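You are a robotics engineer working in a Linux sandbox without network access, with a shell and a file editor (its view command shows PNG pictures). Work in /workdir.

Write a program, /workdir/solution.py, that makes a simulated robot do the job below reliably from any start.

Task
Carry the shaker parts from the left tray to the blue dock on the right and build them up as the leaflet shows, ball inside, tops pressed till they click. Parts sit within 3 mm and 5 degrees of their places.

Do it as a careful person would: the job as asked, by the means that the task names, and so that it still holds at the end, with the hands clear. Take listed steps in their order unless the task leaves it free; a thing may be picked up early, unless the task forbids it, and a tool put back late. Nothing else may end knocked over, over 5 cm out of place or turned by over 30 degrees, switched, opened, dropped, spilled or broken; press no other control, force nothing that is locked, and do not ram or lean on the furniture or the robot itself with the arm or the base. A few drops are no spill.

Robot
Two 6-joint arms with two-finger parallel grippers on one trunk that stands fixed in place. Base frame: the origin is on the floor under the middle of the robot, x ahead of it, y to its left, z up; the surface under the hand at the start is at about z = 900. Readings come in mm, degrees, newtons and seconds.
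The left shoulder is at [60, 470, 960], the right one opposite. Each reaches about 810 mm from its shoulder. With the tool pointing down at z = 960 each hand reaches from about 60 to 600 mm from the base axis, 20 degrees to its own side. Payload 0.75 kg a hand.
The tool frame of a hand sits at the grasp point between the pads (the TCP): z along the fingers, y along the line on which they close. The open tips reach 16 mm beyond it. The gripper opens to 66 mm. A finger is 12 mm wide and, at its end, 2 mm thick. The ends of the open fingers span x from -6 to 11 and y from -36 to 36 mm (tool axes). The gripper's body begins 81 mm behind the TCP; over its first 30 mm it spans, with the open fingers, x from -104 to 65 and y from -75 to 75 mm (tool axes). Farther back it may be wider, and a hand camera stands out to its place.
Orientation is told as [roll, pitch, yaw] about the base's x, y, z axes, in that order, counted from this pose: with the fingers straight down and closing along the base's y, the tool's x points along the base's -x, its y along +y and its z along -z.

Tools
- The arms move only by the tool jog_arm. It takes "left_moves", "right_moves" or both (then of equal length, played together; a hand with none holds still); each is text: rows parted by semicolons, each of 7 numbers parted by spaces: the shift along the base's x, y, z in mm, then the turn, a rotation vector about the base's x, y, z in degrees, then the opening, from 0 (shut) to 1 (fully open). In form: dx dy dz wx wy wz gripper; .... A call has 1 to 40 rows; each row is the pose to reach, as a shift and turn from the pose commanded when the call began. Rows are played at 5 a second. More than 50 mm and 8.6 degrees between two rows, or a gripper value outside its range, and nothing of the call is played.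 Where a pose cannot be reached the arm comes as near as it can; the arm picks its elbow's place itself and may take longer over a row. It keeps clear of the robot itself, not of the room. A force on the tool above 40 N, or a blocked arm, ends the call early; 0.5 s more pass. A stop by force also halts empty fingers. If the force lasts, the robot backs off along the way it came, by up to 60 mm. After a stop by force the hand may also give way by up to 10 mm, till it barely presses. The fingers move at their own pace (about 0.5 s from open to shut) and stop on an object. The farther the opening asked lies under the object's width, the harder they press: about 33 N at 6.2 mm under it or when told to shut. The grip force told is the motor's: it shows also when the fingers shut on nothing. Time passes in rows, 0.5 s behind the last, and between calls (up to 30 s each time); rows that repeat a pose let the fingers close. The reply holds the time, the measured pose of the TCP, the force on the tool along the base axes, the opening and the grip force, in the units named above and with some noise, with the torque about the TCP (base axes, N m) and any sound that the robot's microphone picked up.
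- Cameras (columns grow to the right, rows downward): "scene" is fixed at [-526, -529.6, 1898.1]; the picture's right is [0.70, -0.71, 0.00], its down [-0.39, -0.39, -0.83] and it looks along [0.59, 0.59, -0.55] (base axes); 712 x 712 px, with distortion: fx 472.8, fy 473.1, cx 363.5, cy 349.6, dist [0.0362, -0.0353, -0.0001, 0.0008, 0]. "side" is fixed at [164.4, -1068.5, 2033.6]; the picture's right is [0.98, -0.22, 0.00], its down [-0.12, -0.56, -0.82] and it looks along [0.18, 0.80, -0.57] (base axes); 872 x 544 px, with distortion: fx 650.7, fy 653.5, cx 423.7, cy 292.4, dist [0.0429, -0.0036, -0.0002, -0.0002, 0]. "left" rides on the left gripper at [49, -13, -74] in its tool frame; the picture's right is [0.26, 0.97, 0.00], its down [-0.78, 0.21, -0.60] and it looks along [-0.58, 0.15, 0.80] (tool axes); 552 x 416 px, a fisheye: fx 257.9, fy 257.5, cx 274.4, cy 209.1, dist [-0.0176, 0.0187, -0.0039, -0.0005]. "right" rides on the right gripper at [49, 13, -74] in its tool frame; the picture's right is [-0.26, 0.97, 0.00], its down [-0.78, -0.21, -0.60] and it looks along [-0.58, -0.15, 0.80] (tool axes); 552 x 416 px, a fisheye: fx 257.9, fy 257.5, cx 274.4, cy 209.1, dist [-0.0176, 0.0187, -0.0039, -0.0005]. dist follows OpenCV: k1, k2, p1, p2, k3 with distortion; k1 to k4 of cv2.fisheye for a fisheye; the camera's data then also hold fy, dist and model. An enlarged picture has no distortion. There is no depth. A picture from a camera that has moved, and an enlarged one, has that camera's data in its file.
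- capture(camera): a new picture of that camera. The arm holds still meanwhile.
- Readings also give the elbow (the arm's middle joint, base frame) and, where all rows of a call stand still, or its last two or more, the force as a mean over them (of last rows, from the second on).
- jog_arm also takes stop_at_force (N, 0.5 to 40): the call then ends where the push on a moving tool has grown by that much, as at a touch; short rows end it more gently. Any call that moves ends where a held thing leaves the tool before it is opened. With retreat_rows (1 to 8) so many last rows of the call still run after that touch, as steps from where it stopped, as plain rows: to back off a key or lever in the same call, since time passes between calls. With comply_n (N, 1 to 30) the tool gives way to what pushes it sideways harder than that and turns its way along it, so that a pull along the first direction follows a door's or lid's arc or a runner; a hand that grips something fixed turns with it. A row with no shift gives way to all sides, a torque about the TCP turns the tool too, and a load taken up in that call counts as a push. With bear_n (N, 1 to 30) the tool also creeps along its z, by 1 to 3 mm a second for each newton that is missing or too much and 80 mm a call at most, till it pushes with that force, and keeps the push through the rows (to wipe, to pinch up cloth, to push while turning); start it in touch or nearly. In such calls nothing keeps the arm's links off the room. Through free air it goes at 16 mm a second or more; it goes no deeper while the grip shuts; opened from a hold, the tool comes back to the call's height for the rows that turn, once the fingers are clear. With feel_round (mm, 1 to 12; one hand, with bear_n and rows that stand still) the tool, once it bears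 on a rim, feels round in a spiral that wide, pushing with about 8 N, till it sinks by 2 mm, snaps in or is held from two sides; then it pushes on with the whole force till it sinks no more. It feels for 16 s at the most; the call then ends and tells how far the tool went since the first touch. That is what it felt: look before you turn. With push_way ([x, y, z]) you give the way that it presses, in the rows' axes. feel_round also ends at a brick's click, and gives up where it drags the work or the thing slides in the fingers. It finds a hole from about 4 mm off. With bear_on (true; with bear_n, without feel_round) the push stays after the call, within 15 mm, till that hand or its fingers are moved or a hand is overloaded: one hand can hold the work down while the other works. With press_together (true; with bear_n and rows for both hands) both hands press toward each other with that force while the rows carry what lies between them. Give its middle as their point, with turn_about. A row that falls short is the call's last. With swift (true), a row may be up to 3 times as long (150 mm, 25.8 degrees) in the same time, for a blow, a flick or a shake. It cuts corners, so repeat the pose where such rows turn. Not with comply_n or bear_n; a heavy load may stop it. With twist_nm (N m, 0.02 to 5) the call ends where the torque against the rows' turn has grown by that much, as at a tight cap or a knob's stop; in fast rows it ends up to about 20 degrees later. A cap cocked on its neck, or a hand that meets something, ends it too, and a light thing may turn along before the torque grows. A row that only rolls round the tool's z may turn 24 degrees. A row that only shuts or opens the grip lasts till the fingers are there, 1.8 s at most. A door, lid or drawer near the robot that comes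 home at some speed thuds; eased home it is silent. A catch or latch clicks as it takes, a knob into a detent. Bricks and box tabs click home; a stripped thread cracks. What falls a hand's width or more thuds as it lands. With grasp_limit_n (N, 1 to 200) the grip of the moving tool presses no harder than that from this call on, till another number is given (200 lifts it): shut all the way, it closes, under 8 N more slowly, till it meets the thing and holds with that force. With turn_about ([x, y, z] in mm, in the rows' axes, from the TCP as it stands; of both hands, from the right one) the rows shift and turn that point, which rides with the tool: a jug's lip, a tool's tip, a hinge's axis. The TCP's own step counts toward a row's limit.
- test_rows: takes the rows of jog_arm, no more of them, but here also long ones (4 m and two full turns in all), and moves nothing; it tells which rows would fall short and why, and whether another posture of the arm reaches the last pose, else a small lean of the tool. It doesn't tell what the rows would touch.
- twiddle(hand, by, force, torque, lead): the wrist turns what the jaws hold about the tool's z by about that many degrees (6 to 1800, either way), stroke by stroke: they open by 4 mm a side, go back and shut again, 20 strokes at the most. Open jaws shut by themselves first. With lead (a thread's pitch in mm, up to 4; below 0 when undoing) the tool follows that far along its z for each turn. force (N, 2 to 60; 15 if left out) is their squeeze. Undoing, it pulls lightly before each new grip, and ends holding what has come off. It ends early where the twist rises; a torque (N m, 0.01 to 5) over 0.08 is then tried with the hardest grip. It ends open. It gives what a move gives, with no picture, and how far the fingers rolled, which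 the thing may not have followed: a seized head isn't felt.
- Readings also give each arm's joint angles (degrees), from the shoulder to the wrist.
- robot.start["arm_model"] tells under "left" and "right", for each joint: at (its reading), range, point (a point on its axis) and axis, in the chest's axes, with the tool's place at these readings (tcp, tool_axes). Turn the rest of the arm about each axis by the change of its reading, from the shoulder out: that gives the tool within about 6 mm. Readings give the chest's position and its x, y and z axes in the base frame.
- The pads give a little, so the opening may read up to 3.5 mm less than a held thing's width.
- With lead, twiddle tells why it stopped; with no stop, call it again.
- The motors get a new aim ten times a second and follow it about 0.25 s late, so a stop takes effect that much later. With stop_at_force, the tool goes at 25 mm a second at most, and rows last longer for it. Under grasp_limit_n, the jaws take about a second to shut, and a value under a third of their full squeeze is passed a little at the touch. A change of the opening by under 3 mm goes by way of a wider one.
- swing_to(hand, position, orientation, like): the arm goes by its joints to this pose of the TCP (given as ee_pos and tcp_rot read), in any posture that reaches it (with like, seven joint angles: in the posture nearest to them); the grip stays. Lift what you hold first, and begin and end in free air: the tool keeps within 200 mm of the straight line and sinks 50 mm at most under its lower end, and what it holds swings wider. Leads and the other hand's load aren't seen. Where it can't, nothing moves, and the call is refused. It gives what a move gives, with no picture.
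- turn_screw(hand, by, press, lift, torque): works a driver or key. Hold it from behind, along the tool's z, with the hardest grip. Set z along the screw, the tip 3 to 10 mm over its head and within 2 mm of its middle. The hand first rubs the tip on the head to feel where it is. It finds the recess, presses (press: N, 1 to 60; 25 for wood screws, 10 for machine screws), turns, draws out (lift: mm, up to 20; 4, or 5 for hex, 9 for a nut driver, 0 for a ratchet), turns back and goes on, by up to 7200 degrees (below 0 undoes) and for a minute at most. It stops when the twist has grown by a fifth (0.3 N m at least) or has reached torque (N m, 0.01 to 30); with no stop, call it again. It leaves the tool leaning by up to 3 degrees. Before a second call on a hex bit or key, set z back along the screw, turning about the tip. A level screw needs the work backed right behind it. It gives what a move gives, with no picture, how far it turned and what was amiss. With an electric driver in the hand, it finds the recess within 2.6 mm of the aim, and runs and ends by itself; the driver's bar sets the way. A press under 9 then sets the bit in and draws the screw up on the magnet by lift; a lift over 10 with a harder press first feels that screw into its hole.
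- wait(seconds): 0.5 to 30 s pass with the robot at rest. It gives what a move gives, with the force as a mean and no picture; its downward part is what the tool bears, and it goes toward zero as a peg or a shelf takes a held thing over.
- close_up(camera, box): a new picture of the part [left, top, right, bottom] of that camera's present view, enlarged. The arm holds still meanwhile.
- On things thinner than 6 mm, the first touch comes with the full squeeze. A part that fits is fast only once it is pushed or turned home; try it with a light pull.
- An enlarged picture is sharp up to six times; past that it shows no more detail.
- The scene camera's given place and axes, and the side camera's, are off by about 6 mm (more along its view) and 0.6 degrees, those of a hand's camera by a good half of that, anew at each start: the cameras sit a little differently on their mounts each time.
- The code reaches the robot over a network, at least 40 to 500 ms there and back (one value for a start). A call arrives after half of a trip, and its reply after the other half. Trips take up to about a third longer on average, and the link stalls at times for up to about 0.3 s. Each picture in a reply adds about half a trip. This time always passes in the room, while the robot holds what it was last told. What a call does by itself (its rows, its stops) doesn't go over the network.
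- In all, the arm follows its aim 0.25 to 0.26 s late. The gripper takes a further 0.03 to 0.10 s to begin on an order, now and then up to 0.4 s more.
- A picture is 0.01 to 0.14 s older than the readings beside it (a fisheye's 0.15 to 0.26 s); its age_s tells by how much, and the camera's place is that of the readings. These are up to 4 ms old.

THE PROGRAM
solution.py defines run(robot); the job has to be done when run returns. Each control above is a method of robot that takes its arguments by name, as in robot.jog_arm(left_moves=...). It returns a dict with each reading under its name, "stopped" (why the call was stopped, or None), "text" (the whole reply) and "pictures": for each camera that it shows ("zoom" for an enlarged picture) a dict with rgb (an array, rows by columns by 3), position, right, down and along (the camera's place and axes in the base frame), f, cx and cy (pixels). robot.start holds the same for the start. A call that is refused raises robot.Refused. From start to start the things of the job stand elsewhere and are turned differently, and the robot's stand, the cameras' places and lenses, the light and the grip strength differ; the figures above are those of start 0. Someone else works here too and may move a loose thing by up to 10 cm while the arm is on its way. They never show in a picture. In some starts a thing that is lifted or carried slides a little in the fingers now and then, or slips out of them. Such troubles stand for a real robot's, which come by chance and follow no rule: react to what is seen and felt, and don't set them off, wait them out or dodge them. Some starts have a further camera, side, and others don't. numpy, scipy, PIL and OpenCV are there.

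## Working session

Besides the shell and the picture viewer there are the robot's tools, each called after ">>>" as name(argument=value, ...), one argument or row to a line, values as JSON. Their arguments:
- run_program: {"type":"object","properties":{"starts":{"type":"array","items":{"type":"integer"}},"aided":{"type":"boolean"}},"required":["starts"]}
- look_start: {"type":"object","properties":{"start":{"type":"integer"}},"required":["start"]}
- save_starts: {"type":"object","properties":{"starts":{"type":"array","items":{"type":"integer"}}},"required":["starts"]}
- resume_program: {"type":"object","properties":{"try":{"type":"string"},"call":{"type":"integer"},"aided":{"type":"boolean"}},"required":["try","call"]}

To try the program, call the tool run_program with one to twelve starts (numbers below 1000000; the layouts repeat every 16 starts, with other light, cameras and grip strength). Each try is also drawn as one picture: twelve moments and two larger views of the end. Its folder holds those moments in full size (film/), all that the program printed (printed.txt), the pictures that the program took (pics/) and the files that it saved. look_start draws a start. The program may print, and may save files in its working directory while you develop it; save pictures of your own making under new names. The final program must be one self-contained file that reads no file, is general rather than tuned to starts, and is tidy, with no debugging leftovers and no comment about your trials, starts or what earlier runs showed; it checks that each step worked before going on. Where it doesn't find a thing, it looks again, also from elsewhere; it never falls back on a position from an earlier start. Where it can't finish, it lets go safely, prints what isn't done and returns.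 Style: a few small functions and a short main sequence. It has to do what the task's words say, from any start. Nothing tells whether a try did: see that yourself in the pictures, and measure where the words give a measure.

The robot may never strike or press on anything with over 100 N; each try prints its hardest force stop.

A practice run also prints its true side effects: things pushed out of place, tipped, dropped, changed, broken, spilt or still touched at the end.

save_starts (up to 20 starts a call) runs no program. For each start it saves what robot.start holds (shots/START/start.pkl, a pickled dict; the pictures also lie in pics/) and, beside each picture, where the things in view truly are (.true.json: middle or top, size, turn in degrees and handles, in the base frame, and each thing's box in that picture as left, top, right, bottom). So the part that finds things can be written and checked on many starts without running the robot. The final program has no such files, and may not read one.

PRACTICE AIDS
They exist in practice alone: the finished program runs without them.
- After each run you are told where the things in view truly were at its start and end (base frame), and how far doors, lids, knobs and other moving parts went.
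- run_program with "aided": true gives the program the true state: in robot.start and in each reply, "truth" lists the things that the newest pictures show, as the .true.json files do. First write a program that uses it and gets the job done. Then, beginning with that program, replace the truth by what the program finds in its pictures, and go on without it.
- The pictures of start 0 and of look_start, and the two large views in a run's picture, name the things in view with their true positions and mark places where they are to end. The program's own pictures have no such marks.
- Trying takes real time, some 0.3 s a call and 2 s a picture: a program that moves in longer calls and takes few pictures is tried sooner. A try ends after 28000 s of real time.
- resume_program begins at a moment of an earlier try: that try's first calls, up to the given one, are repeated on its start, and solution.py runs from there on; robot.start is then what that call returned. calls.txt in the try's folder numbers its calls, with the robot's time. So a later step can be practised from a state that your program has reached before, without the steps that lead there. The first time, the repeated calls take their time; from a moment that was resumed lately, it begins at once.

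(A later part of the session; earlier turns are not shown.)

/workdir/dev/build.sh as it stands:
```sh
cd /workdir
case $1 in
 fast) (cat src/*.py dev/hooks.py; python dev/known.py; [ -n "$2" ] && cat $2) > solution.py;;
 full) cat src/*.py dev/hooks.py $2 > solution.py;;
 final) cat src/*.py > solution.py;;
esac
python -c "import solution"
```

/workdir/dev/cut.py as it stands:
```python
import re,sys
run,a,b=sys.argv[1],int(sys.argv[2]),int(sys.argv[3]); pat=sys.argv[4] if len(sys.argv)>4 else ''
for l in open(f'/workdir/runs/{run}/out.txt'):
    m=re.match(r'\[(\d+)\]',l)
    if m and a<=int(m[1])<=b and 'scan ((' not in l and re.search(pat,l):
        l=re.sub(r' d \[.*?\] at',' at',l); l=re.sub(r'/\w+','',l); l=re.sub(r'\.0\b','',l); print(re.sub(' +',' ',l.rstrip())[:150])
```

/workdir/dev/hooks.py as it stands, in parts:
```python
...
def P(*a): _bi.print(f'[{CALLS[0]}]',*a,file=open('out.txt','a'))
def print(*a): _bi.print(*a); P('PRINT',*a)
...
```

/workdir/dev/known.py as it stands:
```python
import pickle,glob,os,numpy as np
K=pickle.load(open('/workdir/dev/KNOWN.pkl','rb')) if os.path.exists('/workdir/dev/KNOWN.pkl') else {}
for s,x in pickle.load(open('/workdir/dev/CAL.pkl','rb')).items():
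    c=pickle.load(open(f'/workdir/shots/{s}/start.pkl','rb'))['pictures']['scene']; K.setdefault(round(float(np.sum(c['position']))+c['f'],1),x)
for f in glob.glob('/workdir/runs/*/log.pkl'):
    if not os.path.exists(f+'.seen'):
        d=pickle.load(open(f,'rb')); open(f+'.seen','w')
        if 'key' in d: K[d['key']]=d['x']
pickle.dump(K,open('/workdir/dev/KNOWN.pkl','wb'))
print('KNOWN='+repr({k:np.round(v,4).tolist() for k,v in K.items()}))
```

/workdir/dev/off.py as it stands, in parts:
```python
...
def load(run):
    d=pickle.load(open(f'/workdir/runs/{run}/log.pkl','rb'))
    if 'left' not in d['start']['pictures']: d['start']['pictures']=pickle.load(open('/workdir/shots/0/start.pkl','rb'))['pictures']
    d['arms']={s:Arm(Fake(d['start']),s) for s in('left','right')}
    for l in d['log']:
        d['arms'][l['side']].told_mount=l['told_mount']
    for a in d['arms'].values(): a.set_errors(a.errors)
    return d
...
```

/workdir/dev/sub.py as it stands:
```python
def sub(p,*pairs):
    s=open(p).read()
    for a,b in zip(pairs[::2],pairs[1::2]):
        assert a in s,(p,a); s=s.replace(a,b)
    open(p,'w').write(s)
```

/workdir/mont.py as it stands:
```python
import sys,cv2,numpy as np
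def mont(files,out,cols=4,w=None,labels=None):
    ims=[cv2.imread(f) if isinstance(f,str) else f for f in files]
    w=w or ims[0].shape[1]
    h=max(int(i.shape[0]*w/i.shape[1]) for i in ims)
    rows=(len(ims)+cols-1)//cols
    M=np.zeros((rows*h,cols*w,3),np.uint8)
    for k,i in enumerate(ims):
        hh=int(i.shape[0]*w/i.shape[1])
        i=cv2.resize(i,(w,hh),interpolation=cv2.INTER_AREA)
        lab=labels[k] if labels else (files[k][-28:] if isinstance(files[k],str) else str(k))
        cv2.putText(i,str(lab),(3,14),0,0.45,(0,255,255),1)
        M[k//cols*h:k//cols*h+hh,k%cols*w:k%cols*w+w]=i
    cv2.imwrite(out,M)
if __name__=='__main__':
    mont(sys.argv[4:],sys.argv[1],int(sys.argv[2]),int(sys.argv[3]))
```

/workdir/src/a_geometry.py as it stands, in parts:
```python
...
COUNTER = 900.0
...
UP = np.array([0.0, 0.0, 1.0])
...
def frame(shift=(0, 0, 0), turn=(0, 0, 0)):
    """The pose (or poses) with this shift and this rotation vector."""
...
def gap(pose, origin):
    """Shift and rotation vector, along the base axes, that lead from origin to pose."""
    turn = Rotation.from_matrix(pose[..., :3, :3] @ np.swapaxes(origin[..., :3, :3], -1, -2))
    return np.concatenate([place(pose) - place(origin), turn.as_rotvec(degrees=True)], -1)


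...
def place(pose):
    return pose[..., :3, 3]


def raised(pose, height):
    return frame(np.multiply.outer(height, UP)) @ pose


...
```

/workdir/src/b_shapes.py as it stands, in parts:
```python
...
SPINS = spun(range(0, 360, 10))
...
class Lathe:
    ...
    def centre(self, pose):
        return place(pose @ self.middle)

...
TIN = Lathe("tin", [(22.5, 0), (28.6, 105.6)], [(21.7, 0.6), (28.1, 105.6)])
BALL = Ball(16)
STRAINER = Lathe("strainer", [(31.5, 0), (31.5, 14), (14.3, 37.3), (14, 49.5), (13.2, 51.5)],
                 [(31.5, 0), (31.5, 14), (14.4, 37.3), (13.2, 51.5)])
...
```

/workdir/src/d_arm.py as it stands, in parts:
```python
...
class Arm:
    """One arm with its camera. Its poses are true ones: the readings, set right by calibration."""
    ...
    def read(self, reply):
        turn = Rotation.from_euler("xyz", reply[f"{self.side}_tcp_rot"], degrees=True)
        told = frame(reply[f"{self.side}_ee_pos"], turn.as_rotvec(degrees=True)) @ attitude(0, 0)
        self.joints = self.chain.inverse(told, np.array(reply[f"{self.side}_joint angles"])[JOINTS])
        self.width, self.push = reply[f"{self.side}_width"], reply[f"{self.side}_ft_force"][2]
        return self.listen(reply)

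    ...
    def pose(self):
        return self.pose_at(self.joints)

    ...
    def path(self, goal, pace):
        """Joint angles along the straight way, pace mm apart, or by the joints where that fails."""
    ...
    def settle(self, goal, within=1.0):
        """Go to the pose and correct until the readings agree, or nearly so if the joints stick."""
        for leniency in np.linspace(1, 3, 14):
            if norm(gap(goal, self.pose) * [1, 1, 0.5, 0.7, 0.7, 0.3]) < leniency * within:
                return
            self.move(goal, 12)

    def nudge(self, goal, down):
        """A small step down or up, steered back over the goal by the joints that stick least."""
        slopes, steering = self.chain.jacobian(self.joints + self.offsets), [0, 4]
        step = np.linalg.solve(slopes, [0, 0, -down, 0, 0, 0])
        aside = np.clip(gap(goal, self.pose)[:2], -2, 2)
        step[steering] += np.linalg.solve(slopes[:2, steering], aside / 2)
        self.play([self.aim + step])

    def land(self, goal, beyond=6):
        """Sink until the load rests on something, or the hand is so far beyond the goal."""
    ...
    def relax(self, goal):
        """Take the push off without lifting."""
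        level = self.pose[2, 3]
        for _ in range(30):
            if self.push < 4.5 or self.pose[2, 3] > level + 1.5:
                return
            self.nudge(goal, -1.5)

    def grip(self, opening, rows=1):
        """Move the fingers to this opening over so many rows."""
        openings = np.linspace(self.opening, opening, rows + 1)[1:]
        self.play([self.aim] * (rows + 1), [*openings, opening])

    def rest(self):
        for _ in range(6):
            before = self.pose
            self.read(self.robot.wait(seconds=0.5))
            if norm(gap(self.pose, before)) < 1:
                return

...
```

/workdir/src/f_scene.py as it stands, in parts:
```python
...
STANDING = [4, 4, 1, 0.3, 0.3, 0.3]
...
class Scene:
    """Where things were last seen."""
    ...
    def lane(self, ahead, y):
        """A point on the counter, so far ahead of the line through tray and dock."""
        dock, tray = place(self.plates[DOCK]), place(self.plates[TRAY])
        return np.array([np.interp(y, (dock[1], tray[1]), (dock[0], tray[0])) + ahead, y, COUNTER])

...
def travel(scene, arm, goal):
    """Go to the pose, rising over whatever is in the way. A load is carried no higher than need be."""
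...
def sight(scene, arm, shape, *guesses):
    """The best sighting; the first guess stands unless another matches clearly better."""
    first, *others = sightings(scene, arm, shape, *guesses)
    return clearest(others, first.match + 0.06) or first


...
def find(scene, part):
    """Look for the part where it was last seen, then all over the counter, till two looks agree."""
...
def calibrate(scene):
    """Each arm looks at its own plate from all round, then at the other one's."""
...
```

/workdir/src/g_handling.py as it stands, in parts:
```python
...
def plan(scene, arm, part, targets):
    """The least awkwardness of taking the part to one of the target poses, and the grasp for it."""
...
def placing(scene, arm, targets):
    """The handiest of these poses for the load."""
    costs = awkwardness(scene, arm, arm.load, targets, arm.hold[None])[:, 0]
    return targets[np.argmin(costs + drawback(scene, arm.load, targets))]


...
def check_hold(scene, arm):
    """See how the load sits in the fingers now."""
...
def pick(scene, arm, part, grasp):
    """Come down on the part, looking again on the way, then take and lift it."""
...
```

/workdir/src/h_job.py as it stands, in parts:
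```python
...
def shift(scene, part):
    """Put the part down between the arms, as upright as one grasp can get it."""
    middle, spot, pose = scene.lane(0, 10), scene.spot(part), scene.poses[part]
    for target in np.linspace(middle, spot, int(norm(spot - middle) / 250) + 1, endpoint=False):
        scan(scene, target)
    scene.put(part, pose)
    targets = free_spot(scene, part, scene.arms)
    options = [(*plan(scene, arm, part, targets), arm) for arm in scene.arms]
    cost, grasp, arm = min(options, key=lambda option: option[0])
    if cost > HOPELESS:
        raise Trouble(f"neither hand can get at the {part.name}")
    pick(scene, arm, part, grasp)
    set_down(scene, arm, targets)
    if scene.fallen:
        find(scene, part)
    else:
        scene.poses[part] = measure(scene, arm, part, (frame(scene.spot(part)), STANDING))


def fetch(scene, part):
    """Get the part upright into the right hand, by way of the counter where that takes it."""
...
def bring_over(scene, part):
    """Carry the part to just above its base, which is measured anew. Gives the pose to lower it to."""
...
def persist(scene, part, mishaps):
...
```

```bash
cd /workdir && cat > dev/ball.py <<'E'
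exec(open('/workdir/dev/off.py').read())
import glob
for pat in sys.argv[1:]:
  for r in sorted(glob.glob(f'/workdir/runs/{pat}_start*')):
    if not os.path.exists(r+'/log.pkl'): continue
    d=pickle.load(open(r+'/log.pkl','rb')); out=[]; last={}; dock=None
    for l in d['log']:
        t={o['name']:o for o in l.get('truth') or []}
        if dock is None and 'shaker dock' in t: dock=np.array(t['shaker dock']['centre'])+[0,32,0]
        if dock is None: continue
        for k,n,o in [('D','shaker dock',32),('T','shaker tin',0),('B','chilling ball',0)]:
            if n in t:
                s=np.array(t[n]['centre'])+[0,o,0]-dock
                if norm(s[:2])<9 and s[2]<52:
                    s=(s[0],s[1])
                    if s!=last.get(k,(0,0) if k=='D' else None): out.append(f"{k}{l['call']}:{s[0]:g},{s[1]:g}")
                    last[k]=s
    ins=[x.split()[0][1:-1] for x in open(r+'/out.txt') if 'install (' in x]
    print(os.path.basename(r),'/'.join(ins),' '.join(out))
E
python dev/ball.py 020 024 026 027
```

```text
020_start10 236/336/450/566/907 T225:1,0 B336:0,0 B434:1,0 B450:2,0
020_start11 249/348/461/578/645 T240:1,0 B348:-1,0 T452:1,1 B452:4,4 T461:1,0 B461:2,-2 B565:3,-3
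020_start12 179/286/476/545/654 T171:0,0 B286:-3,-1 B545:-3,-2
020_start14 214/327/438/555/658 T204:1,0 T214:0,0 T327:1,0 B327:0,0 T421:0,0 B438:-1,0
020_start15 209/313/426/499/613 T199:1,1 T209:1,0 T313:1,1 B313:-2,4 B412:-2,5 B426:-1,4 B499:-1,5
020_start8 306/405/518/643/757 T205:1,0 B405:-1,0 B506:0,0 B518:0,1 B631:2,0
024_start320 215/309/423/543/646 T206:1,-1 T309:1,0 B309:0,0 B423:0,1 B526:1,2
024_start321 243/342/452/563/672 T234:1,1 T243:0,1 B342:0,0 B452:1,1
024_start322 211/314/833/949/1056 T200:1,1 T314:0,1 B314:-1,-1 B817:-1,0 T833:0,0 B949:-2,0
024_start323 205/305/381/452/512 T196:1,0 B305:-1,0 B365:3,4
024_start324 244/346/581/693/800 T234:1,1 T244:0,0 T346:0,1 B346:0,3 T563:-1,1 T581:0,1 B581:-1,4 B679:0,4 B693:0,3 B800:0,4
024_start325 208/299/415/529/632 T199:1,-1 B299:0,-1 T396:0,-1 B415:-1,-1 T513:1,-1 B513:0,-1
024_start326 232/327/401/519/615 T222:2,0 T232:1,0 B327:-1,-1 B384:0,-1
024_start327 269/380/497/609/728 T260:1,0 B380:-1,-1 T497:1,-1 B497:-2,-1 B596:-2,-2 B609:-1,-2
026_start328 236/349/533/647/794 T226:2,0 T236:1,0 B349:1,-2 B445:0,-2 B521:1,-2 B533:1,-1
027_start329 137/233/446/570/695 T127:1,0 B233:1,-1 B570:1,-2
027_start330 160/256/371/483/593 T150:2,0 T160:1,0 T256:0,0 B256:-2,2 T353:1,0 B469:-1,2
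027_start331 131/246/353/493/560 T118:1,0 T128:0,0 B246:-2,0 B339:-1,0 T353:0,1 B353:-1,1 T482:1,1 B482:0,0
027_start332 128/234/344/416/524 T118:2,1 T128:1,1 B234:-1,-1 B330:-3,-1
027_start333 155/267/374/519/629 T146:1,1 T155:1,0 B267:0,0 T507:1,1 T519:1,0
027_start334 137/240/396/520/695 T127:1,0 B240:0,0 B507:1,-1 B520:0,-1
027_start335 123/222/359/431/531 T114:2,0 T123:1,0 B222:1,-1
```

```bash
cd /workdir && cat dev/pl.py; python dev/cut.py 024_start323 330 382 | cut -c1-190; python dev/pl.py 024_start323 335 378
```

```text
import pickle,numpy as np,sys
np.set_printoptions(precision=1,suppress=True,linewidth=200)
d=pickle.load(open(f'/workdir/runs/{sys.argv[1]}/log.pkl','rb'))
for p in d['plays']:
    if int(sys.argv[2])<=p['call']<=int(sys.argv[3]): print(p['call'],p['side'][0],p['pose'][:3,3],p['q']-p['aim'],p['push'],p['width'],'/'.join(p['stack'][:4]))
[332] #89 r pick strainer 0.80 at [288.3 84.8 931.3] lean 0.2 ([288, 87, 930], 0)
[336] #90 r check_hold strainer 0.85 [0.85, 0.85] at [287.4 84.5 969.7] lean 1 ([286, 87, 968], 0)
[336] pick ('right', 'strainer', 'tilt 20 width 26.5')
[336] placing lean 0 tilt 20
[340] #91 r bring_over tin 0.78 at [ 371.1 -439.5 971. ] lean 0.9 ([371, -438, 969], 0)
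[343] #92 r check_hold strainer 0.97 [0.97, 0.97] at [ 371.8 -441.7 1075.9] lean 0.2 ([371, -440, 1075], 1)
[363] landed [ 0.43 -0.46 -0.59] 7.4
[365] #93 r check_hold strainer 0.92 [0.92, 0.92] at [ 371.8 -439.6 1040.9] lean 0.4 ([371, -438, 1040], 0)
[370] HEARD snap jog_arm ['play', 'nudge', 'press', 'put_on'] [1.5, -1.8, 15.2]
[381] #94 r seen_at_goal strainer 0.83 [0.83, 0.85] at [ 371.1 -439.7 1040.3] lean 0.4 ([371, -438, 1039], 0)
[381] seen_at_goal ('strainer', True)
[381] install ('strainer', 513.4)
337 r [ 286.6   82.1 1028.5] [-0.4 -0.3  1.   0.8  0.2 -0.3] -5.3 26.5 follow/move/travel/bring_over
338 r [ 396.7 -441.3 1121.1] [-0.8  0.  -1.3  0.9  1.5 -1.1] 2.2 26.5 follow/travel/bring_over/put_on
341 r [ 370.1 -441.6 1108.7] [-1.4  1.  -0.8  1.3  1.  -1.8] 3.4 26.5 follow/move/bring_over/put_on
344 r [ 369.  -439.6 1096.7] [-1.5  1.  -0.9  1.4  1.1 -2.1] 2.9 26.5 follow/move/settle/bring_over
345 r [ 369.1 -439.4 1096.3] [-1.5  1.  -1.1  1.4  1.3 -2.1] 2.8 26.5 nudge/land/put_on/install
346 r [ 369.3 -438.3 1093.8] [-1.2  1.1 -1.   1.2  1.3 -1.7] 3.6 26.5 nudge/land/put_on/install
347 r [ 369.7 -439.1 1093.2] [-1.1  1.  -1.1  1.   1.3 -1.4] 2.6 26.5 nudge/land/put_on/install
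348 r [ 369.4 -439.2 1091.2] [-1.1  1.  -1.   0.9  1.3 -1.3] 2.2 26.5 nudge/land/put_on/install
349 r [ 369.6 -438.6 1090.2] [-1.   0.9 -1.   0.9  1.2 -1.1] 2.5 26.5 nudge/land/put_on/install
350 r [ 369.7 -438.7 1089.2] [-0.9  1.  -1.1  0.9  1.3 -1.2] 3.2 26.5 nudge/land/put_on/install
351 r [ 370.  -438.4 1087.8] [-0.8  1.  -1.1  0.9  1.2 -1.1] 2.4 26.5 nudge/land/put_on/install
352 r [ 369.4 -438.8 1085. ] [-0.8  1.  -0.9  0.8  1.1 -1.1] 1.6 26.5 nudge/land/put_on/install
353 r [ 369.7 -439.2 1084.5] [-0.9  1.  -1.1  0.8  1.4 -1.2] 1.6 26.5 nudge/land/put_on/install
354 r [ 369.6 -439.9 1083. ] [-1.   1.  -1.1  0.9  1.4 -1.4] 2.6 26.5 nudge/land/put_on/install
355 r [ 369.5 -439.9 1081.5] [-1.1  1.  -1.1  0.9  1.4 -1.4] 2.4 26.5 nudge/land/put_on/install
356 r [ 369.5 -439.5 1080.6] [-1.1  0.9 -1.1  0.9  1.5 -1.3] 4.4 26.5 nudge/land/put_on/install
357 r [ 369.9 -439.6 1079. ] [-1.1  0.9 -1.1  0.9  1.4 -1.4] 2.1 26.5 nudge/land/put_on/install
358 r [ 369.1 -438.9 1076.5] [-1.   0.9 -0.9  0.8  1.4 -1.2] 3.6 26.5 nudge/land/put_on/install
359 r [ 369.4 -438.2 1076. ] [-0.8  0.8 -1.   0.7  1.4 -1. ] 3.1 26.5 nudge/land/put_on/install
360 r [ 369.4 -438.9 1074.4] [-0.9  0.8 -1.   0.9  1.4 -1.2] 4.2 26.5 nudge/land/put_on/install
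361 r [ 369.9 -439.4 1074.3] [-1.2  0.6 -1.   1.2  1.2 -1.6] 4.3 26.5 nudge/land/put_on/install
362 r [ 370.  -439.5 1073.9] [-1.2  0.5 -1.1  1.2  1.2 -1.6] 6.8 26.5 nudge/land/put_on/install
363 r [ 370.1 -439.6 1073.5] [-1.3  0.4 -1.2  1.2  1.1 -1.6] 7.4 26.5 nudge/land/put_on/install
366 r [ 370.1 -439.8 1073.4] [-1.3  0.2 -1.3  1.2  1.1 -1.6] 9.0 26.5 nudge/press/put_on/install
367 r [ 369.7 -439.8 1073.3] [-1.4 -0.1 -1.3  1.1  1.  -1.7] 10.6 26.5 nudge/press/put_on/install
368 r [ 369.6 -439.3 1073.3] [-1.2 -0.3 -1.4  0.8  0.9 -1.3] 12.4 26.5 nudge/press/put_on/install
369 r [ 369.4 -439.2 1073. ] [-1.2 -0.6 -1.5  0.8  0.8 -1.3] 14.2 26.5 nudge/press/put_on/install
370 r [ 369.6 -439.4 1072.3] [-1.2 -0.7 -1.6  0.8  0.9 -1.3] 15.2 26.5 nudge/press/put_on/install
371 r [ 369.4 -439.4 1072.3] [-1.2 -0.8 -1.2  0.7  0.4 -1.3] 13.4 26.5 nudge/relax/put_on/install
372 r [ 369.3 -439.4 1072.3] [-1.2 -0.8 -0.9  0.7  0.1 -1.2] 11.2 26.5 nudge/relax/put_on/install
373 r [ 368.7 -439.3 1072.4] [-1.3 -0.8 -0.7  0.8  0.1 -1.5] 6.1 26.5 nudge/relax/put_on/install
374 r [ 368.1 -439.2 1072.4] [-1.3 -0.7 -0.5  0.9  0.2 -1.5] 3.1 26.5 nudge/relax/put_on/install
375 r [ 367.2 -437.7 1069.3] [-1.  -0.3 -0.5  0.9  0.8 -1.3] -1.5 42.2 grip/release/put_on/install
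376 r [ 366.7 -436.8 1111.6] [-1.  -0.1 -0.5  0.9  1.1 -1.1] -4.2 42.2 follow/move/release/put_on
377 r [ 366.8 -436.8 1111.9] [-1.  -0.1 -0.5  0.9  1.  -1.1] -3.5 66.2 grip/release/put_on/install
378 r [ 365.7 -437.  1126.5] [-1.1 -0.2 -0.3  1.   0.8 -1. ] -4.4 66.2 follow/move/travel/approach
```

```bash
cd /workdir && cat > dev/ball2.py <<'E'
exec(open('/workdir/dev/off.py').read())
import glob
for pat in sys.argv[1:]:
  for r in sorted(glob.glob(f'/workdir/runs/{pat}_start*')):
    if not os.path.exists(r+'/log.pkl'): continue
    d=pickle.load(open(r+'/log.pkl','rb')); out=[]; last=None; held=None
    for l in d['log']:
        t={o['name']:o for o in l.get('truth') or []}
        if 'chilling ball' in t and 'shaker tin' in t:
            b,n=t['chilling ball'],t['shaker tin']; s=np.subtract(b['centre'],n['centre'])
            if norm(s[:2])<9 and n['centre'][1]<-150:
                tag=[x for x in l['stack'] if x in('bring_over','put_on','seen_at_goal')]
                k=(s[0],s[1],b['tilt'],n['tilt'])
                if s[2]>0: held=k; continue
                if k!=last: out.append(f"{tag[0][0] if tag else ''}{l['call']}:{s[0]:g},{s[1]:g} t{b['tilt']}"+(f" T{n['tilt']}" if n['tilt'] else ''))
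                last=k
    print(os.path.basename(r),'held %g,%g t%g'%held[:3] if held else '','|',' | '.join(out))
E
python dev/ball2.py 020 024 026 027
```

```text
020_start10 held -2,1 t1 | s336:-1,0 t8 | p434:0,0 t11 | s450:1,0 t11 | p553:1,0 t12
020_start11 held -1,0 t1 | s348:-2,0 t0 | p452:3,3 t21 T1 | s461:1,-2 t19 | p565:2,-3 t20 | p636:2,-3 t21
020_start12 held -2,0 t1 | s286:-3,-1 t1 | s476:-3,-1 t3 | p532:-3,-1 t1 | s545:-3,-2 t2
020_start14 held -1,-1 t149 | s327:-1,0 t148 | p421:0,0 t148 | s438:-1,0 t148 | s555:-1,0 t147
020_start15 held -1,0 t1 | s313:-3,3 t10 | p412:-3,4 t11 | s426:-2,3 t10 | s499:-2,4 t11
020_start8 held -2,0 t2 | s405:-2,0 t2 | p506:-1,0 t2 | s518:-1,1 t6 | p631:1,0 t9
024_start320 held -1,1 t1 | s309:-1,0 t1 | p407:-1,0 t3 | s423:-1,1 t5 | p526:0,2 t6 | s543:0,2 t7
024_start321 held -1,-1 t0 | s342:0,-1 t0 | s452:1,0 t5
024_start322 held -1,-1 t4 | s314:-1,-2 t3 | p817:-1,-1 t3 | s833:-1,0 t3 | s949:-2,0 t3
024_start323 held -4,1 t1 | s305:-2,0 t1 | p365:2,4 t21 | s381:2,4 t20
024_start324 held -1,1 t3 | s346:0,2 t3 | p563:1,2 t3 | s581:-1,3 t4 | p679:0,3 t4 | s693:0,2 t3 | s800:0,3 t3
024_start325 held -2,0 t3 | s299:-1,0 t3 | p396:0,0 t3 | s415:-1,0 t4 | p513:-1,0 t3
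024_start326 held -4,0 t1 | s327:-2,-1 t1 | p384:-1,-1 t2 | s401:-1,-1 t3 | p504:-1,-1 t4 | s519:-1,-1 t3
024_start327 held -2,0 t2 | s380:-2,-1 t2 | p484:-2,-1 t3 | s497:-3,0 t3 | p596:-3,-1 t4 | s609:-2,-1 t4
026_start328 held -2,1 t1 | s349:0,-2 t1 | p445:-1,-2 t2 | p521:0,-2 t1 | s533:0,-1 t2 | p635:0,-1 t3
027_start329 held -1,-2 t0 | s233:0,-1 t1 | s446:0,-1 t3 | s570:0,-2 t4
027_start330 held -1,0 t12 | s256:-2,2 t15 | p353:-3,2 t15 | p469:-2,2 t15 | s483:-2,2 t16
027_start331 held -1,-1 t1 | s246:-2,0 t2 | p339:-1,0 t2 | p482:-1,-1 t3
027_start332 held -3,0 t2 | s234:-2,-2 t1 | p330:-4,-2 t7 | p403:-4,-2 t5
027_start333 held -1,0 t96 | s267:-1,0 t96 | s374:-1,0 t97 | p507:-1,-1 t97 | s519:-1,0 t97
027_start334 held -1,0 t115 | s240:-1,0 t116 | p379:-1,0 t115 | s396:-1,0 t116 | p507:0,-1 t117 | s520:-1,-1 t117
027_start335 held -2,0 t0 | s222:0,-1 t7 | s359:0,-1 t6
```

```bash
cd /workdir && ls -t dev | head -50; cat dev/flip.py; head -5 runs/024_start323/calls.txt | cut -c1-200; sed -n 340,346p runs/024_start323/calls.txt | cut -c1-200; nproc
```

```text
ball2.py
ball.py
leaf.py
KNOWN.pkl
fallen.py
hooks.py
hollow.py
multi.py
flip.py
slides.py
pl.py
cut.py
ev.py
rep.sh
drop.py
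plantest.py
sh.py
lk.py
build.sh
off.py
known.py
sub.py
t.py
exp9.py
exp8.py
explib.py
exp7.py
caldata.py
mk.py
exp6.py
CAL.pkl
cand.py
exp5.py
det.py
prof.py
exp4.py
caltest.py
X.pkl
cal2.py
obs.pkl
cal.py
exp3.py
exp2.py
base.py
an2.py
cal1.pkl
an1.py
fitlib.py
exp1.py


# ======== development: turn a part over, to practise setting it right again
def _run(robot):
    scene, mishaps = Scene(Arm(robot,'left'), Arm(robot,'right')), (Trouble, robot.Refused); calibrate(scene)
    part=CAP
    def again(f):
        for k in range(4):
            try:
                if k: take_stock(scene); find(scene,part)
                return f()
            except mishaps as t: print('Mishap',t)
    find(scene,part); again(lambda: shift(scene,part))
    for k in range(2):
        def f():
            scene.poses[part]=scene.poses[part]@part.stance(180); scene.upset(part); P('PRETEND'); shift(scene,part)
        again(f)
    P('NOW RIGHT IT')
    for k in range(3):
        if lean(scene.poses[part])>30: again(lambda: shift(scene,part))
    print('lean',lean(scene.poses[part]))
1 1.1 s wait
2 1.2 s capture
3 2.3 s wait
4 2.4 s capture
5 5.5 s jog_arm
340 473.6 s close_up
341 475.6 s jog_arm
342 476.6 s wait
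343 476.7 s close_up
344 479.2 s jog_arm
345 479.9 s jog_arm
346 480.7 s jog_arm
2
```

```bash
cd /workdir && python - <<'E'
import pickle
for r,a,b in [('024_start323',336,381),('020_start11',420,465),('027_start332',300,335)]:
    d=pickle.load(open(f'runs/{r}/log.pkl','rb'))
    for l in d['log']:
        if a<=l['call']<=b: print(r,l['call'],[(o['name'][:9],o['centre'],o['tilt'],o['yaw']) for o in l['truth'] if o['name'] in('chilling ball','shaker tin','strainer top')])
E
python dev/cut.py 020_start11 420 462 | cut -c1-150;  python dev/pl.py 020_start11 436 458 | cut -c1-90; cat dev/explib.py | head -30
```

```text
024_start323 336 [('shaker ti', [371.0, -438.0, 969.0], 0, 176.0), ('chilling ', [369.0, -438.0, 936.0], 1, 97.0), ('strainer ', [286.0, 87.0, 968.0], 0, -110.0)]
024_start323 340 [('shaker ti', [371.0, -438.0, 969.0], 0, 176.0), ('chilling ', [369.0, -438.0, 936.0], 1, 97.0), ('strainer ', [398.0, -440.0, 1087.0], 1, 178.0)]
024_start323 343 [('shaker ti', [371.0, -438.0, 969.0], 0, 176.0), ('chilling ', [369.0, -438.0, 936.0], 1, 97.0), ('strainer ', [371.0, -440.0, 1075.0], 1, 178.0)]
024_start323 365 [('shaker ti', [371.0, -438.0, 969.0], 0, 176.0), ('chilling ', [373.0, -434.0, 936.0], 21, 100.0), ('strainer ', [371.0, -438.0, 1040.0], 0, 177.0)]
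024_start323 381 [('shaker ti', [371.0, -438.0, 969.0], 0, 176.0), ('chilling ', [373.0, -434.0, 936.0], 20, 97.0), ('strainer ', [371.0, -438.0, 1039.0], 0, 177.0)]
020_start11 421 [('shaker ti', [371.0, -288.0, 969.0], 0, -46.0), ('chilling ', [369.0, -288.0, 936.0], 0, -138.0), ('strainer ', [315.0, -54.0, 954.0], 1, 69.0)]
020_start11 425 [('shaker ti', [371.0, -288.0, 969.0], 0, -46.0), ('chilling ', [369.0, -288.0, 936.0], 0, -138.0), ('strainer ', [392.0, -275.0, 1076.0], 1, 39.0)]
020_start11 428 [('shaker ti', [371.0, -288.0, 969.0], 0, -46.0), ('chilling ', [369.0, -288.0, 936.0], 0, -138.0), ('strainer ', [371.0, -288.0, 1063.0], 0, 39.0)]
020_start11 452 [('shaker ti', [371.0, -287.0, 969.0], 1, -46.0), ('chilling ', [374.0, -284.0, 936.0], 21, -139.0), ('strainer ', [371.0, -287.0, 1039.0], 1, 39.0)]
020_start11 461 [('shaker ti', [371.0, -288.0, 969.0], 0, -46.0), ('chilling ', [372.0, -290.0, 936.0], 19, -159.0), ('strainer ', [371.0, -288.0, 1039.0], 0, 39.0)]
020_start11 465 [('shaker ti', [371.0, -288.0, 969.0], 0, -46.0), ('chilling ', [372.0, -290.0, 936.0], 19, -159.0), ('strainer ', [371.0, -288.0, 1039.0], 0, 39.0)]
027_start332 301 [('shaker ti', [371.0, -337.0, 969.0], 0, -66.0), ('chilling ', [369.0, -339.0, 936.0], 1, -100.0), ('strainer ', [309.0, 24.0, 926.0], 0, -158.0)]
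027_start332 307 [('shaker ti', [371.0, -337.0, 969.0], 0, -66.0), ('chilling ', [369.0, -339.0, 936.0], 1, -100.0), ('strainer ', [308.0, 21.0, 958.0], 1, -158.0)]
027_start332 310 [('shaker ti', [371.0, -337.0, 969.0], 0, -66.0), ('chilling ', [369.0, -339.0, 936.0], 1, -100.0), ('strainer ', [396.0, -330.0, 1087.0], 1, 162.0)]
027_start332 313 [('shaker ti', [371.0, -337.0, 969.0], 0, -66.0), ('chilling ', [369.0, -339.0, 936.0], 1, -100.0), ('strainer ', [374.0, -340.0, 1074.0], 1, 162.0)]
027_start332 330 [('shaker ti', [371.0, -337.0, 969.0], 0, -66.0), ('chilling ', [367.0, -339.0, 936.0], 7, -99.0), ('strainer ', [372.0, -337.0, 1040.0], 2, 163.0)]
[421] #104 r check_hold strainer 0.93 [0.93, 0.93] at [316.8 -52.4 954.7] lean 1.3 ([315, -54, 954], 1)
[421] pick ('right', 'strainer', 'tilt 0 width 26.6')
[421] placing lean 0 tilt 0
[425] #105 r bring_over tin 0.57 at [ 373.1 -285.3 969.2] lean 0.5 ([371, -288, 969], 0)
[428] #106 r check_hold strainer 0.84 [0.84, 0.85] at [ 373.7 -285.9 1063.1] lean 0.6 ([371, -288, 1063], 0)
[449] HEARD snap jog_arm ['play', 'nudge', 'land', 'put_on'] [5.6, 2.9, 12]
[450] landed [-0.36 -0.13 -0.04] 12.7
[452] #107 r check_hold strainer 0.89 [0.89, 0.9] at [ 373.7 -284.8 1039.8] lean 0.3 ([371, -287, 1039], 1)
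[461] #108 r seen_at_goal strainer 0.88 [0.88, 0.86] at [ 373.4 -285.8 1039.3] lean 0.6 ([371, -288, 1039], 0)
[461] seen_at_goal ('strainer', True)
[461] install ('strainer', 690.9)
436 r [ 375.8 -283.6 1077.5] [ 0.1  2.  -0.3  0.   0.5  0.1] 2.7 26.6 nudge/land/put_on/in
437 r [ 375.9 -283.6 1076.2] [ 0.1  2.  -0.3  0.   0.5  0.1] 2.8 26.6 nudge/land/put_on/in
438 r [ 375.8 -283.9 1075.5] [-0.   1.9 -0.4  0.   0.6  0.1] 5.7 26.6 nudge/land/put_on/in
439 r [ 375.6 -284.  1075.5] [-0.   1.7 -0.4  0.   0.5  0.1] 5.6 26.6 nudge/land/put_on/in
440 r [ 375.9 -283.8 1075.4] [-0.1  1.7 -0.7  0.   0.8  0.1] 6.8 26.6 nudge/land/put_on/in
441 r [ 375.4 -283.1 1074.4] [-0.   1.5 -0.6  0.   0.6  0.2] 8.3 26.6 nudge/land/put_on/in
442 r [ 375.3 -283.  1074.1] [ 0.   1.5 -0.7  0.   0.8  0.2] 9.3 26.6 nudge/land/put_on/in
443 r [ 374.6 -283.1 1074. ] [ 0.1  1.2 -0.7  0.   0.8  0.1] 10.4 26.6 nudge/land/put_on/i
444 r [ 374.7 -283.6 1071.3] [ 0.2  1.  -0.2 -0.1  0.3  0.2] 3.2 26.6 nudge/land/put_on/in
445 r [ 375.1 -283.2 1070. ] [ 0.2  1.1 -0.3 -0.1  0.5  0.2] 2.6 26.6 nudge/land/put_on/in
446 r [ 375.1 -283.3 1069.2] [ 0.2  1.1 -0.5 -0.1  0.7  0.2] 2.1 26.6 nudge/land/put_on/in
447 r [ 375.5 -283.2 1068.1] [ 0.2  1.  -0.5 -0.1  0.7  0.2] 6.5 26.6 nudge/land/put_on/in
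448 r [ 375.8 -283.  1067.7] [ 0.2  1.1 -0.7 -0.1  0.8  0.2] 10.5 26.6 nudge/land/put_on/i
449 r [ 375.8 -283.1 1067. ] [ 0.2  0.9 -0.7 -0.1  0.7  0.2] 12.0 26.6 nudge/land/put_on/i
450 r [ 375.3 -283.4 1066.9] [ 0.2  0.7 -0.7 -0.1  0.7  0.2] 12.7 26.6 nudge/land/put_on/i
453 r [ 375.3 -283.4 1066.7] [ 0.2  0.6 -0.2 -0.1  0.2  0.2] 9.1 26.6 nudge/relax/put_on/i
454 r [ 375.3 -283.4 1066.8] [ 0.2  0.6  0.  -0.  -0.1  0.1] 1.7 26.6 nudge/relax/put_on/i
455 r [ 375.3 -283.8 1066.8] [ 0.2  0.6 -0.  -0.1 -0.   0.1] 4.8 42.5 grip/release/put_on/
456 r [ 374.2 -284.9 1111.8] [ 0.1  0.3  0.5 -0.  -0.  -0. ] -2.7 42.5 follow/move/release
457 r [ 374.1 -284.7 1111.8] [ 0.   0.3  0.5  0.2 -0.  -0.1] 0.2 66.0 grip/release/put_on/
458 r [ 373.6 -284.9 1123.1] [ 0.1  0.2  0.6  0.1 -0.1  0. ] -5.6 66.0 follow/move/travel/
def TR(arm,part,G):
    r=arm.robot.capture(camera=arm.side)
    for t in r['truth']:
        if t['name']==MN[part]: return (t['centre'],t.get('tilt'))
def sight(sc,arm,part,guess,doubt,reaches=(3,2,1.5,1,.6),others=()):
    v=arm.snap(place(guess@part.middle),part.size+12)
    s=fit([v],part,guess,doubt,reaches,others); LOG[-1].update(items=[(MN[part],s.pose)],match=s.match)
    P('  sight',len(LOG)-1,MN[part],'match %.2f'%s.match,'d',gap(s.pose,guess),'sd',np.sqrt(np.diag(inv(s.certainty)))[:5])
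    return s.pose
def F(arm): return np.array(arm.reply[arm.side+'_ft_force'])
def pick(sc,arm,part,grasp,G):
    old=sc.parts[part]
    arm.grip(FULL_OPEN,1)
    travel(sc,arm,raised(grasp,hover(part)+20)); arm.rest()
    p=sight(sc,arm,part,old,[8,8,1,.3,.3,.01],(10,7,5,3,2,1.5,1,.6))
    grasp=frame(place(p)-place(old))@grasp; old=p
    arm.settle(raised(grasp,hover(part)),2)
    p=sight(sc,arm,part,old,STANDING)
    grasp=frame(place(p)-place(old))@grasp; old=p
    arm.grip(gape(part),1)
    arm.move(raised(grasp,4),10); P('  down',gap(arm.pose,grasp)); arm.settle(grasp); P('  at',gap(arm.pose,grasp))
    p=sight(sc,arm,part,old,STANDING)
    arm.grip(girth(part)-10,5); P('  width',arm.width,girth(part),arm.reply[arm.side+'_gripper_force'],gap(arm.pose,grasp))
    del sc.parts[part]
    p=sight(sc,arm,part,p,HELD)
    held=inv(arm.pose)@p
    arm.move(raised(arm.pose,40),15); arm.rest()
    p=sight(sc,arm,part,arm.pose@held,HELD); P('  lifted',arm.width,place(p@part.middle),lean(p),TR(arm,part,G))
    return inv(arm.pose)@p
def over(grasp,held,foot):
```

```bash
cd /workdir && python - <<'E'
import sys; sys.path.insert(0,'dev')
from sub import sub
sub('src/h_job.py','''    if scene.fallen:
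        find(scene, part)''','''    if part is scene.fallen:
        find(scene, part)''')
import pickle
for r in ['027_start332','027_start331','027_start335','024_start323','024_start325','020_start15','020_start12','024_start321','024_start326','024_start320']:
    d=pickle.load(open(f'runs/{r}/log.pkl','rb')); print(r,d['key'],[x[:70] for x in open(f'runs/{r}/out.txt') if 'Mishap' in x])
E
cp -r src src_027
cat > dev/expball.py <<'E'


# ======== development: how the ball falls and rolls
def TT(arm):
    r=arm.robot.close_up(camera=arm.side,box=[176,108,376,308]); t={o['name']:o for o in r['truth']}
    return [(t[n]['centre'],t[n]['tilt'],t[n]['yaw']) for n in('chilling ball','shaker tin','strainer top') if n in t and t[n]['centre'][1]<0]
def drops(scene):
    arm=scene.right; find(scene,BALL); shift(scene,BALL)
    spot=scene.lane(0,-170)
    for k in range(20):
        cost,grasp=plan(scene,arm,BALL,frame(spot+82*UP)@SPINS); pick(scene,arm,BALL,grasp)
        target=placing(scene,arm,frame(spot+82*UP)@SPINS); goal=target@inv(arm.hold)
        travel(scene,arm,raised(goal,20)); arm.settle(raised(goal,5),2); arm.land(goal,beyond=0)
        check_hold(scene,arm); before=arm.pose@arm.hold; p0=arm.pose; t0=[t['centre'] for t in LAST['truth'] if t['name']=='chilling ball']; h=BALL.centre(arm.hold); w=arm.width
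        m=k%4
        if m==0: arm.grip(36,6)
        if m==1: arm.grip(38,1)
        if m==2: arm.grip(29,3); arm.rest(); check_hold_=arm.width; arm.grip(38,1)
        if m==3: arm.grip(36,30)
        arm.load=None; arm.rest(); p1=arm.pose
        guess=frame([*place(before)[:2],COUNTER]); s=sight(scene,arm,BALL,(guess,STANDING)); t1=[(t['centre'],t['tilt']) for t in LAST['truth'] if t['name']=='chilling ball']
        P('DROP',m,'hold',h,'w',w,'hand',gap(p1,p0)[:3],'ball',(BALL.centre(s.pose)-BALL.centre(before)),'%.2f'%s.match,'true',np.subtract(t1[0][0],t0[0]) if t0 and t1 else None,t1 and t1[0][1],'y axis',p0[:2,1])
        scene.poses[BALL]=s.pose
        if s.match<0.6: find(scene,BALL)
def landings(scene,mishaps):
    arm=scene.right
    for part in(TIN,BALL): persist(scene,part,mishaps)
    find(scene,STRAINER); fetch(scene,STRAINER)
    def down(goal):
        while gap(arm.pose,goal)[2]>2.5 and arm.push<9:
            arm.nudge(goal,1.5)
            if gap(arm.pose,goal)[2]<11: P('STEP',gap(arm.pose,goal)[:3],arm.push,*TT(arm))
    for off in [(0,0),(1,0),(-1,0),(0,1),(0,-1),(2,0),(-2,0),(0,2),(0,-2),(0,0)]:
        target=bring_over(scene,STRAINER); goal=frame((*off,0))@target@inv(arm.hold); P('TRIAL',off); down(goal); arm.relax(goal)
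    for way in [(1,0,0),(0,1,0)]:
        for s in [*np.arange(.5,4,.5),*np.arange(3,-4,-.5),*np.arange(-3,.1,.5)]:
            for _ in range(2): arm.nudge(frame(np.multiply(way,s))@goal,np.clip(gap(arm.pose,goal)[2]-3,-.5,.5))
            P('SIDE',gap(arm.pose,goal)[:3],arm.push,*TT(arm))
def _run(robot):
    scene, mishaps = Scene(Arm(robot,'left'), Arm(robot,'right')), (Trouble, robot.Refused); calibrate(scene)
    if OUT['key'] in DROPKEYS: drops(scene)
    else: landings(scene,mishaps)
E
```

```text
027_start332 521.2 []
027_start331 1122.6 ['[371] PRINT Mishap: the cap does not show where it was expected.\n']
027_start335 2161.3 ['[240] PRINT Mishap: the strainer does not show where it was expected.\n']
024_start323 647.6 []
024_start325 1677.5 []
020_start15 1622.3 []
020_start12 2278.0 ['[165] PRINT Mishap: the tin is not in the right hand.\n', '[166] PRINT Mishap: the right arm was stopped: stopped in row 1 (right', '[301] PRINT Mishap: the strainer does not show where it was expected.\n', '[374] PRINT Mishap: the strainer is not in the right hand.\n', '[375] PRINT Mishap: the right arm was stopped: stopped in row 1 (right']
024_start321 1929.4 ['[152] PRINT Mishap: the tin does not show where it was expected.\n']
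024_start326 720.0 ['[112] PRINT Mishap: the tin does not show where it was expected.\n']
024_start320 1401.0 []
```

```bash
cd /workdir && echo "DROPKEYS=(1622.3,1401.0)" >> dev/expball.py && bash dev/build.sh fast dev/expball.py
```

```text
(no output)
```

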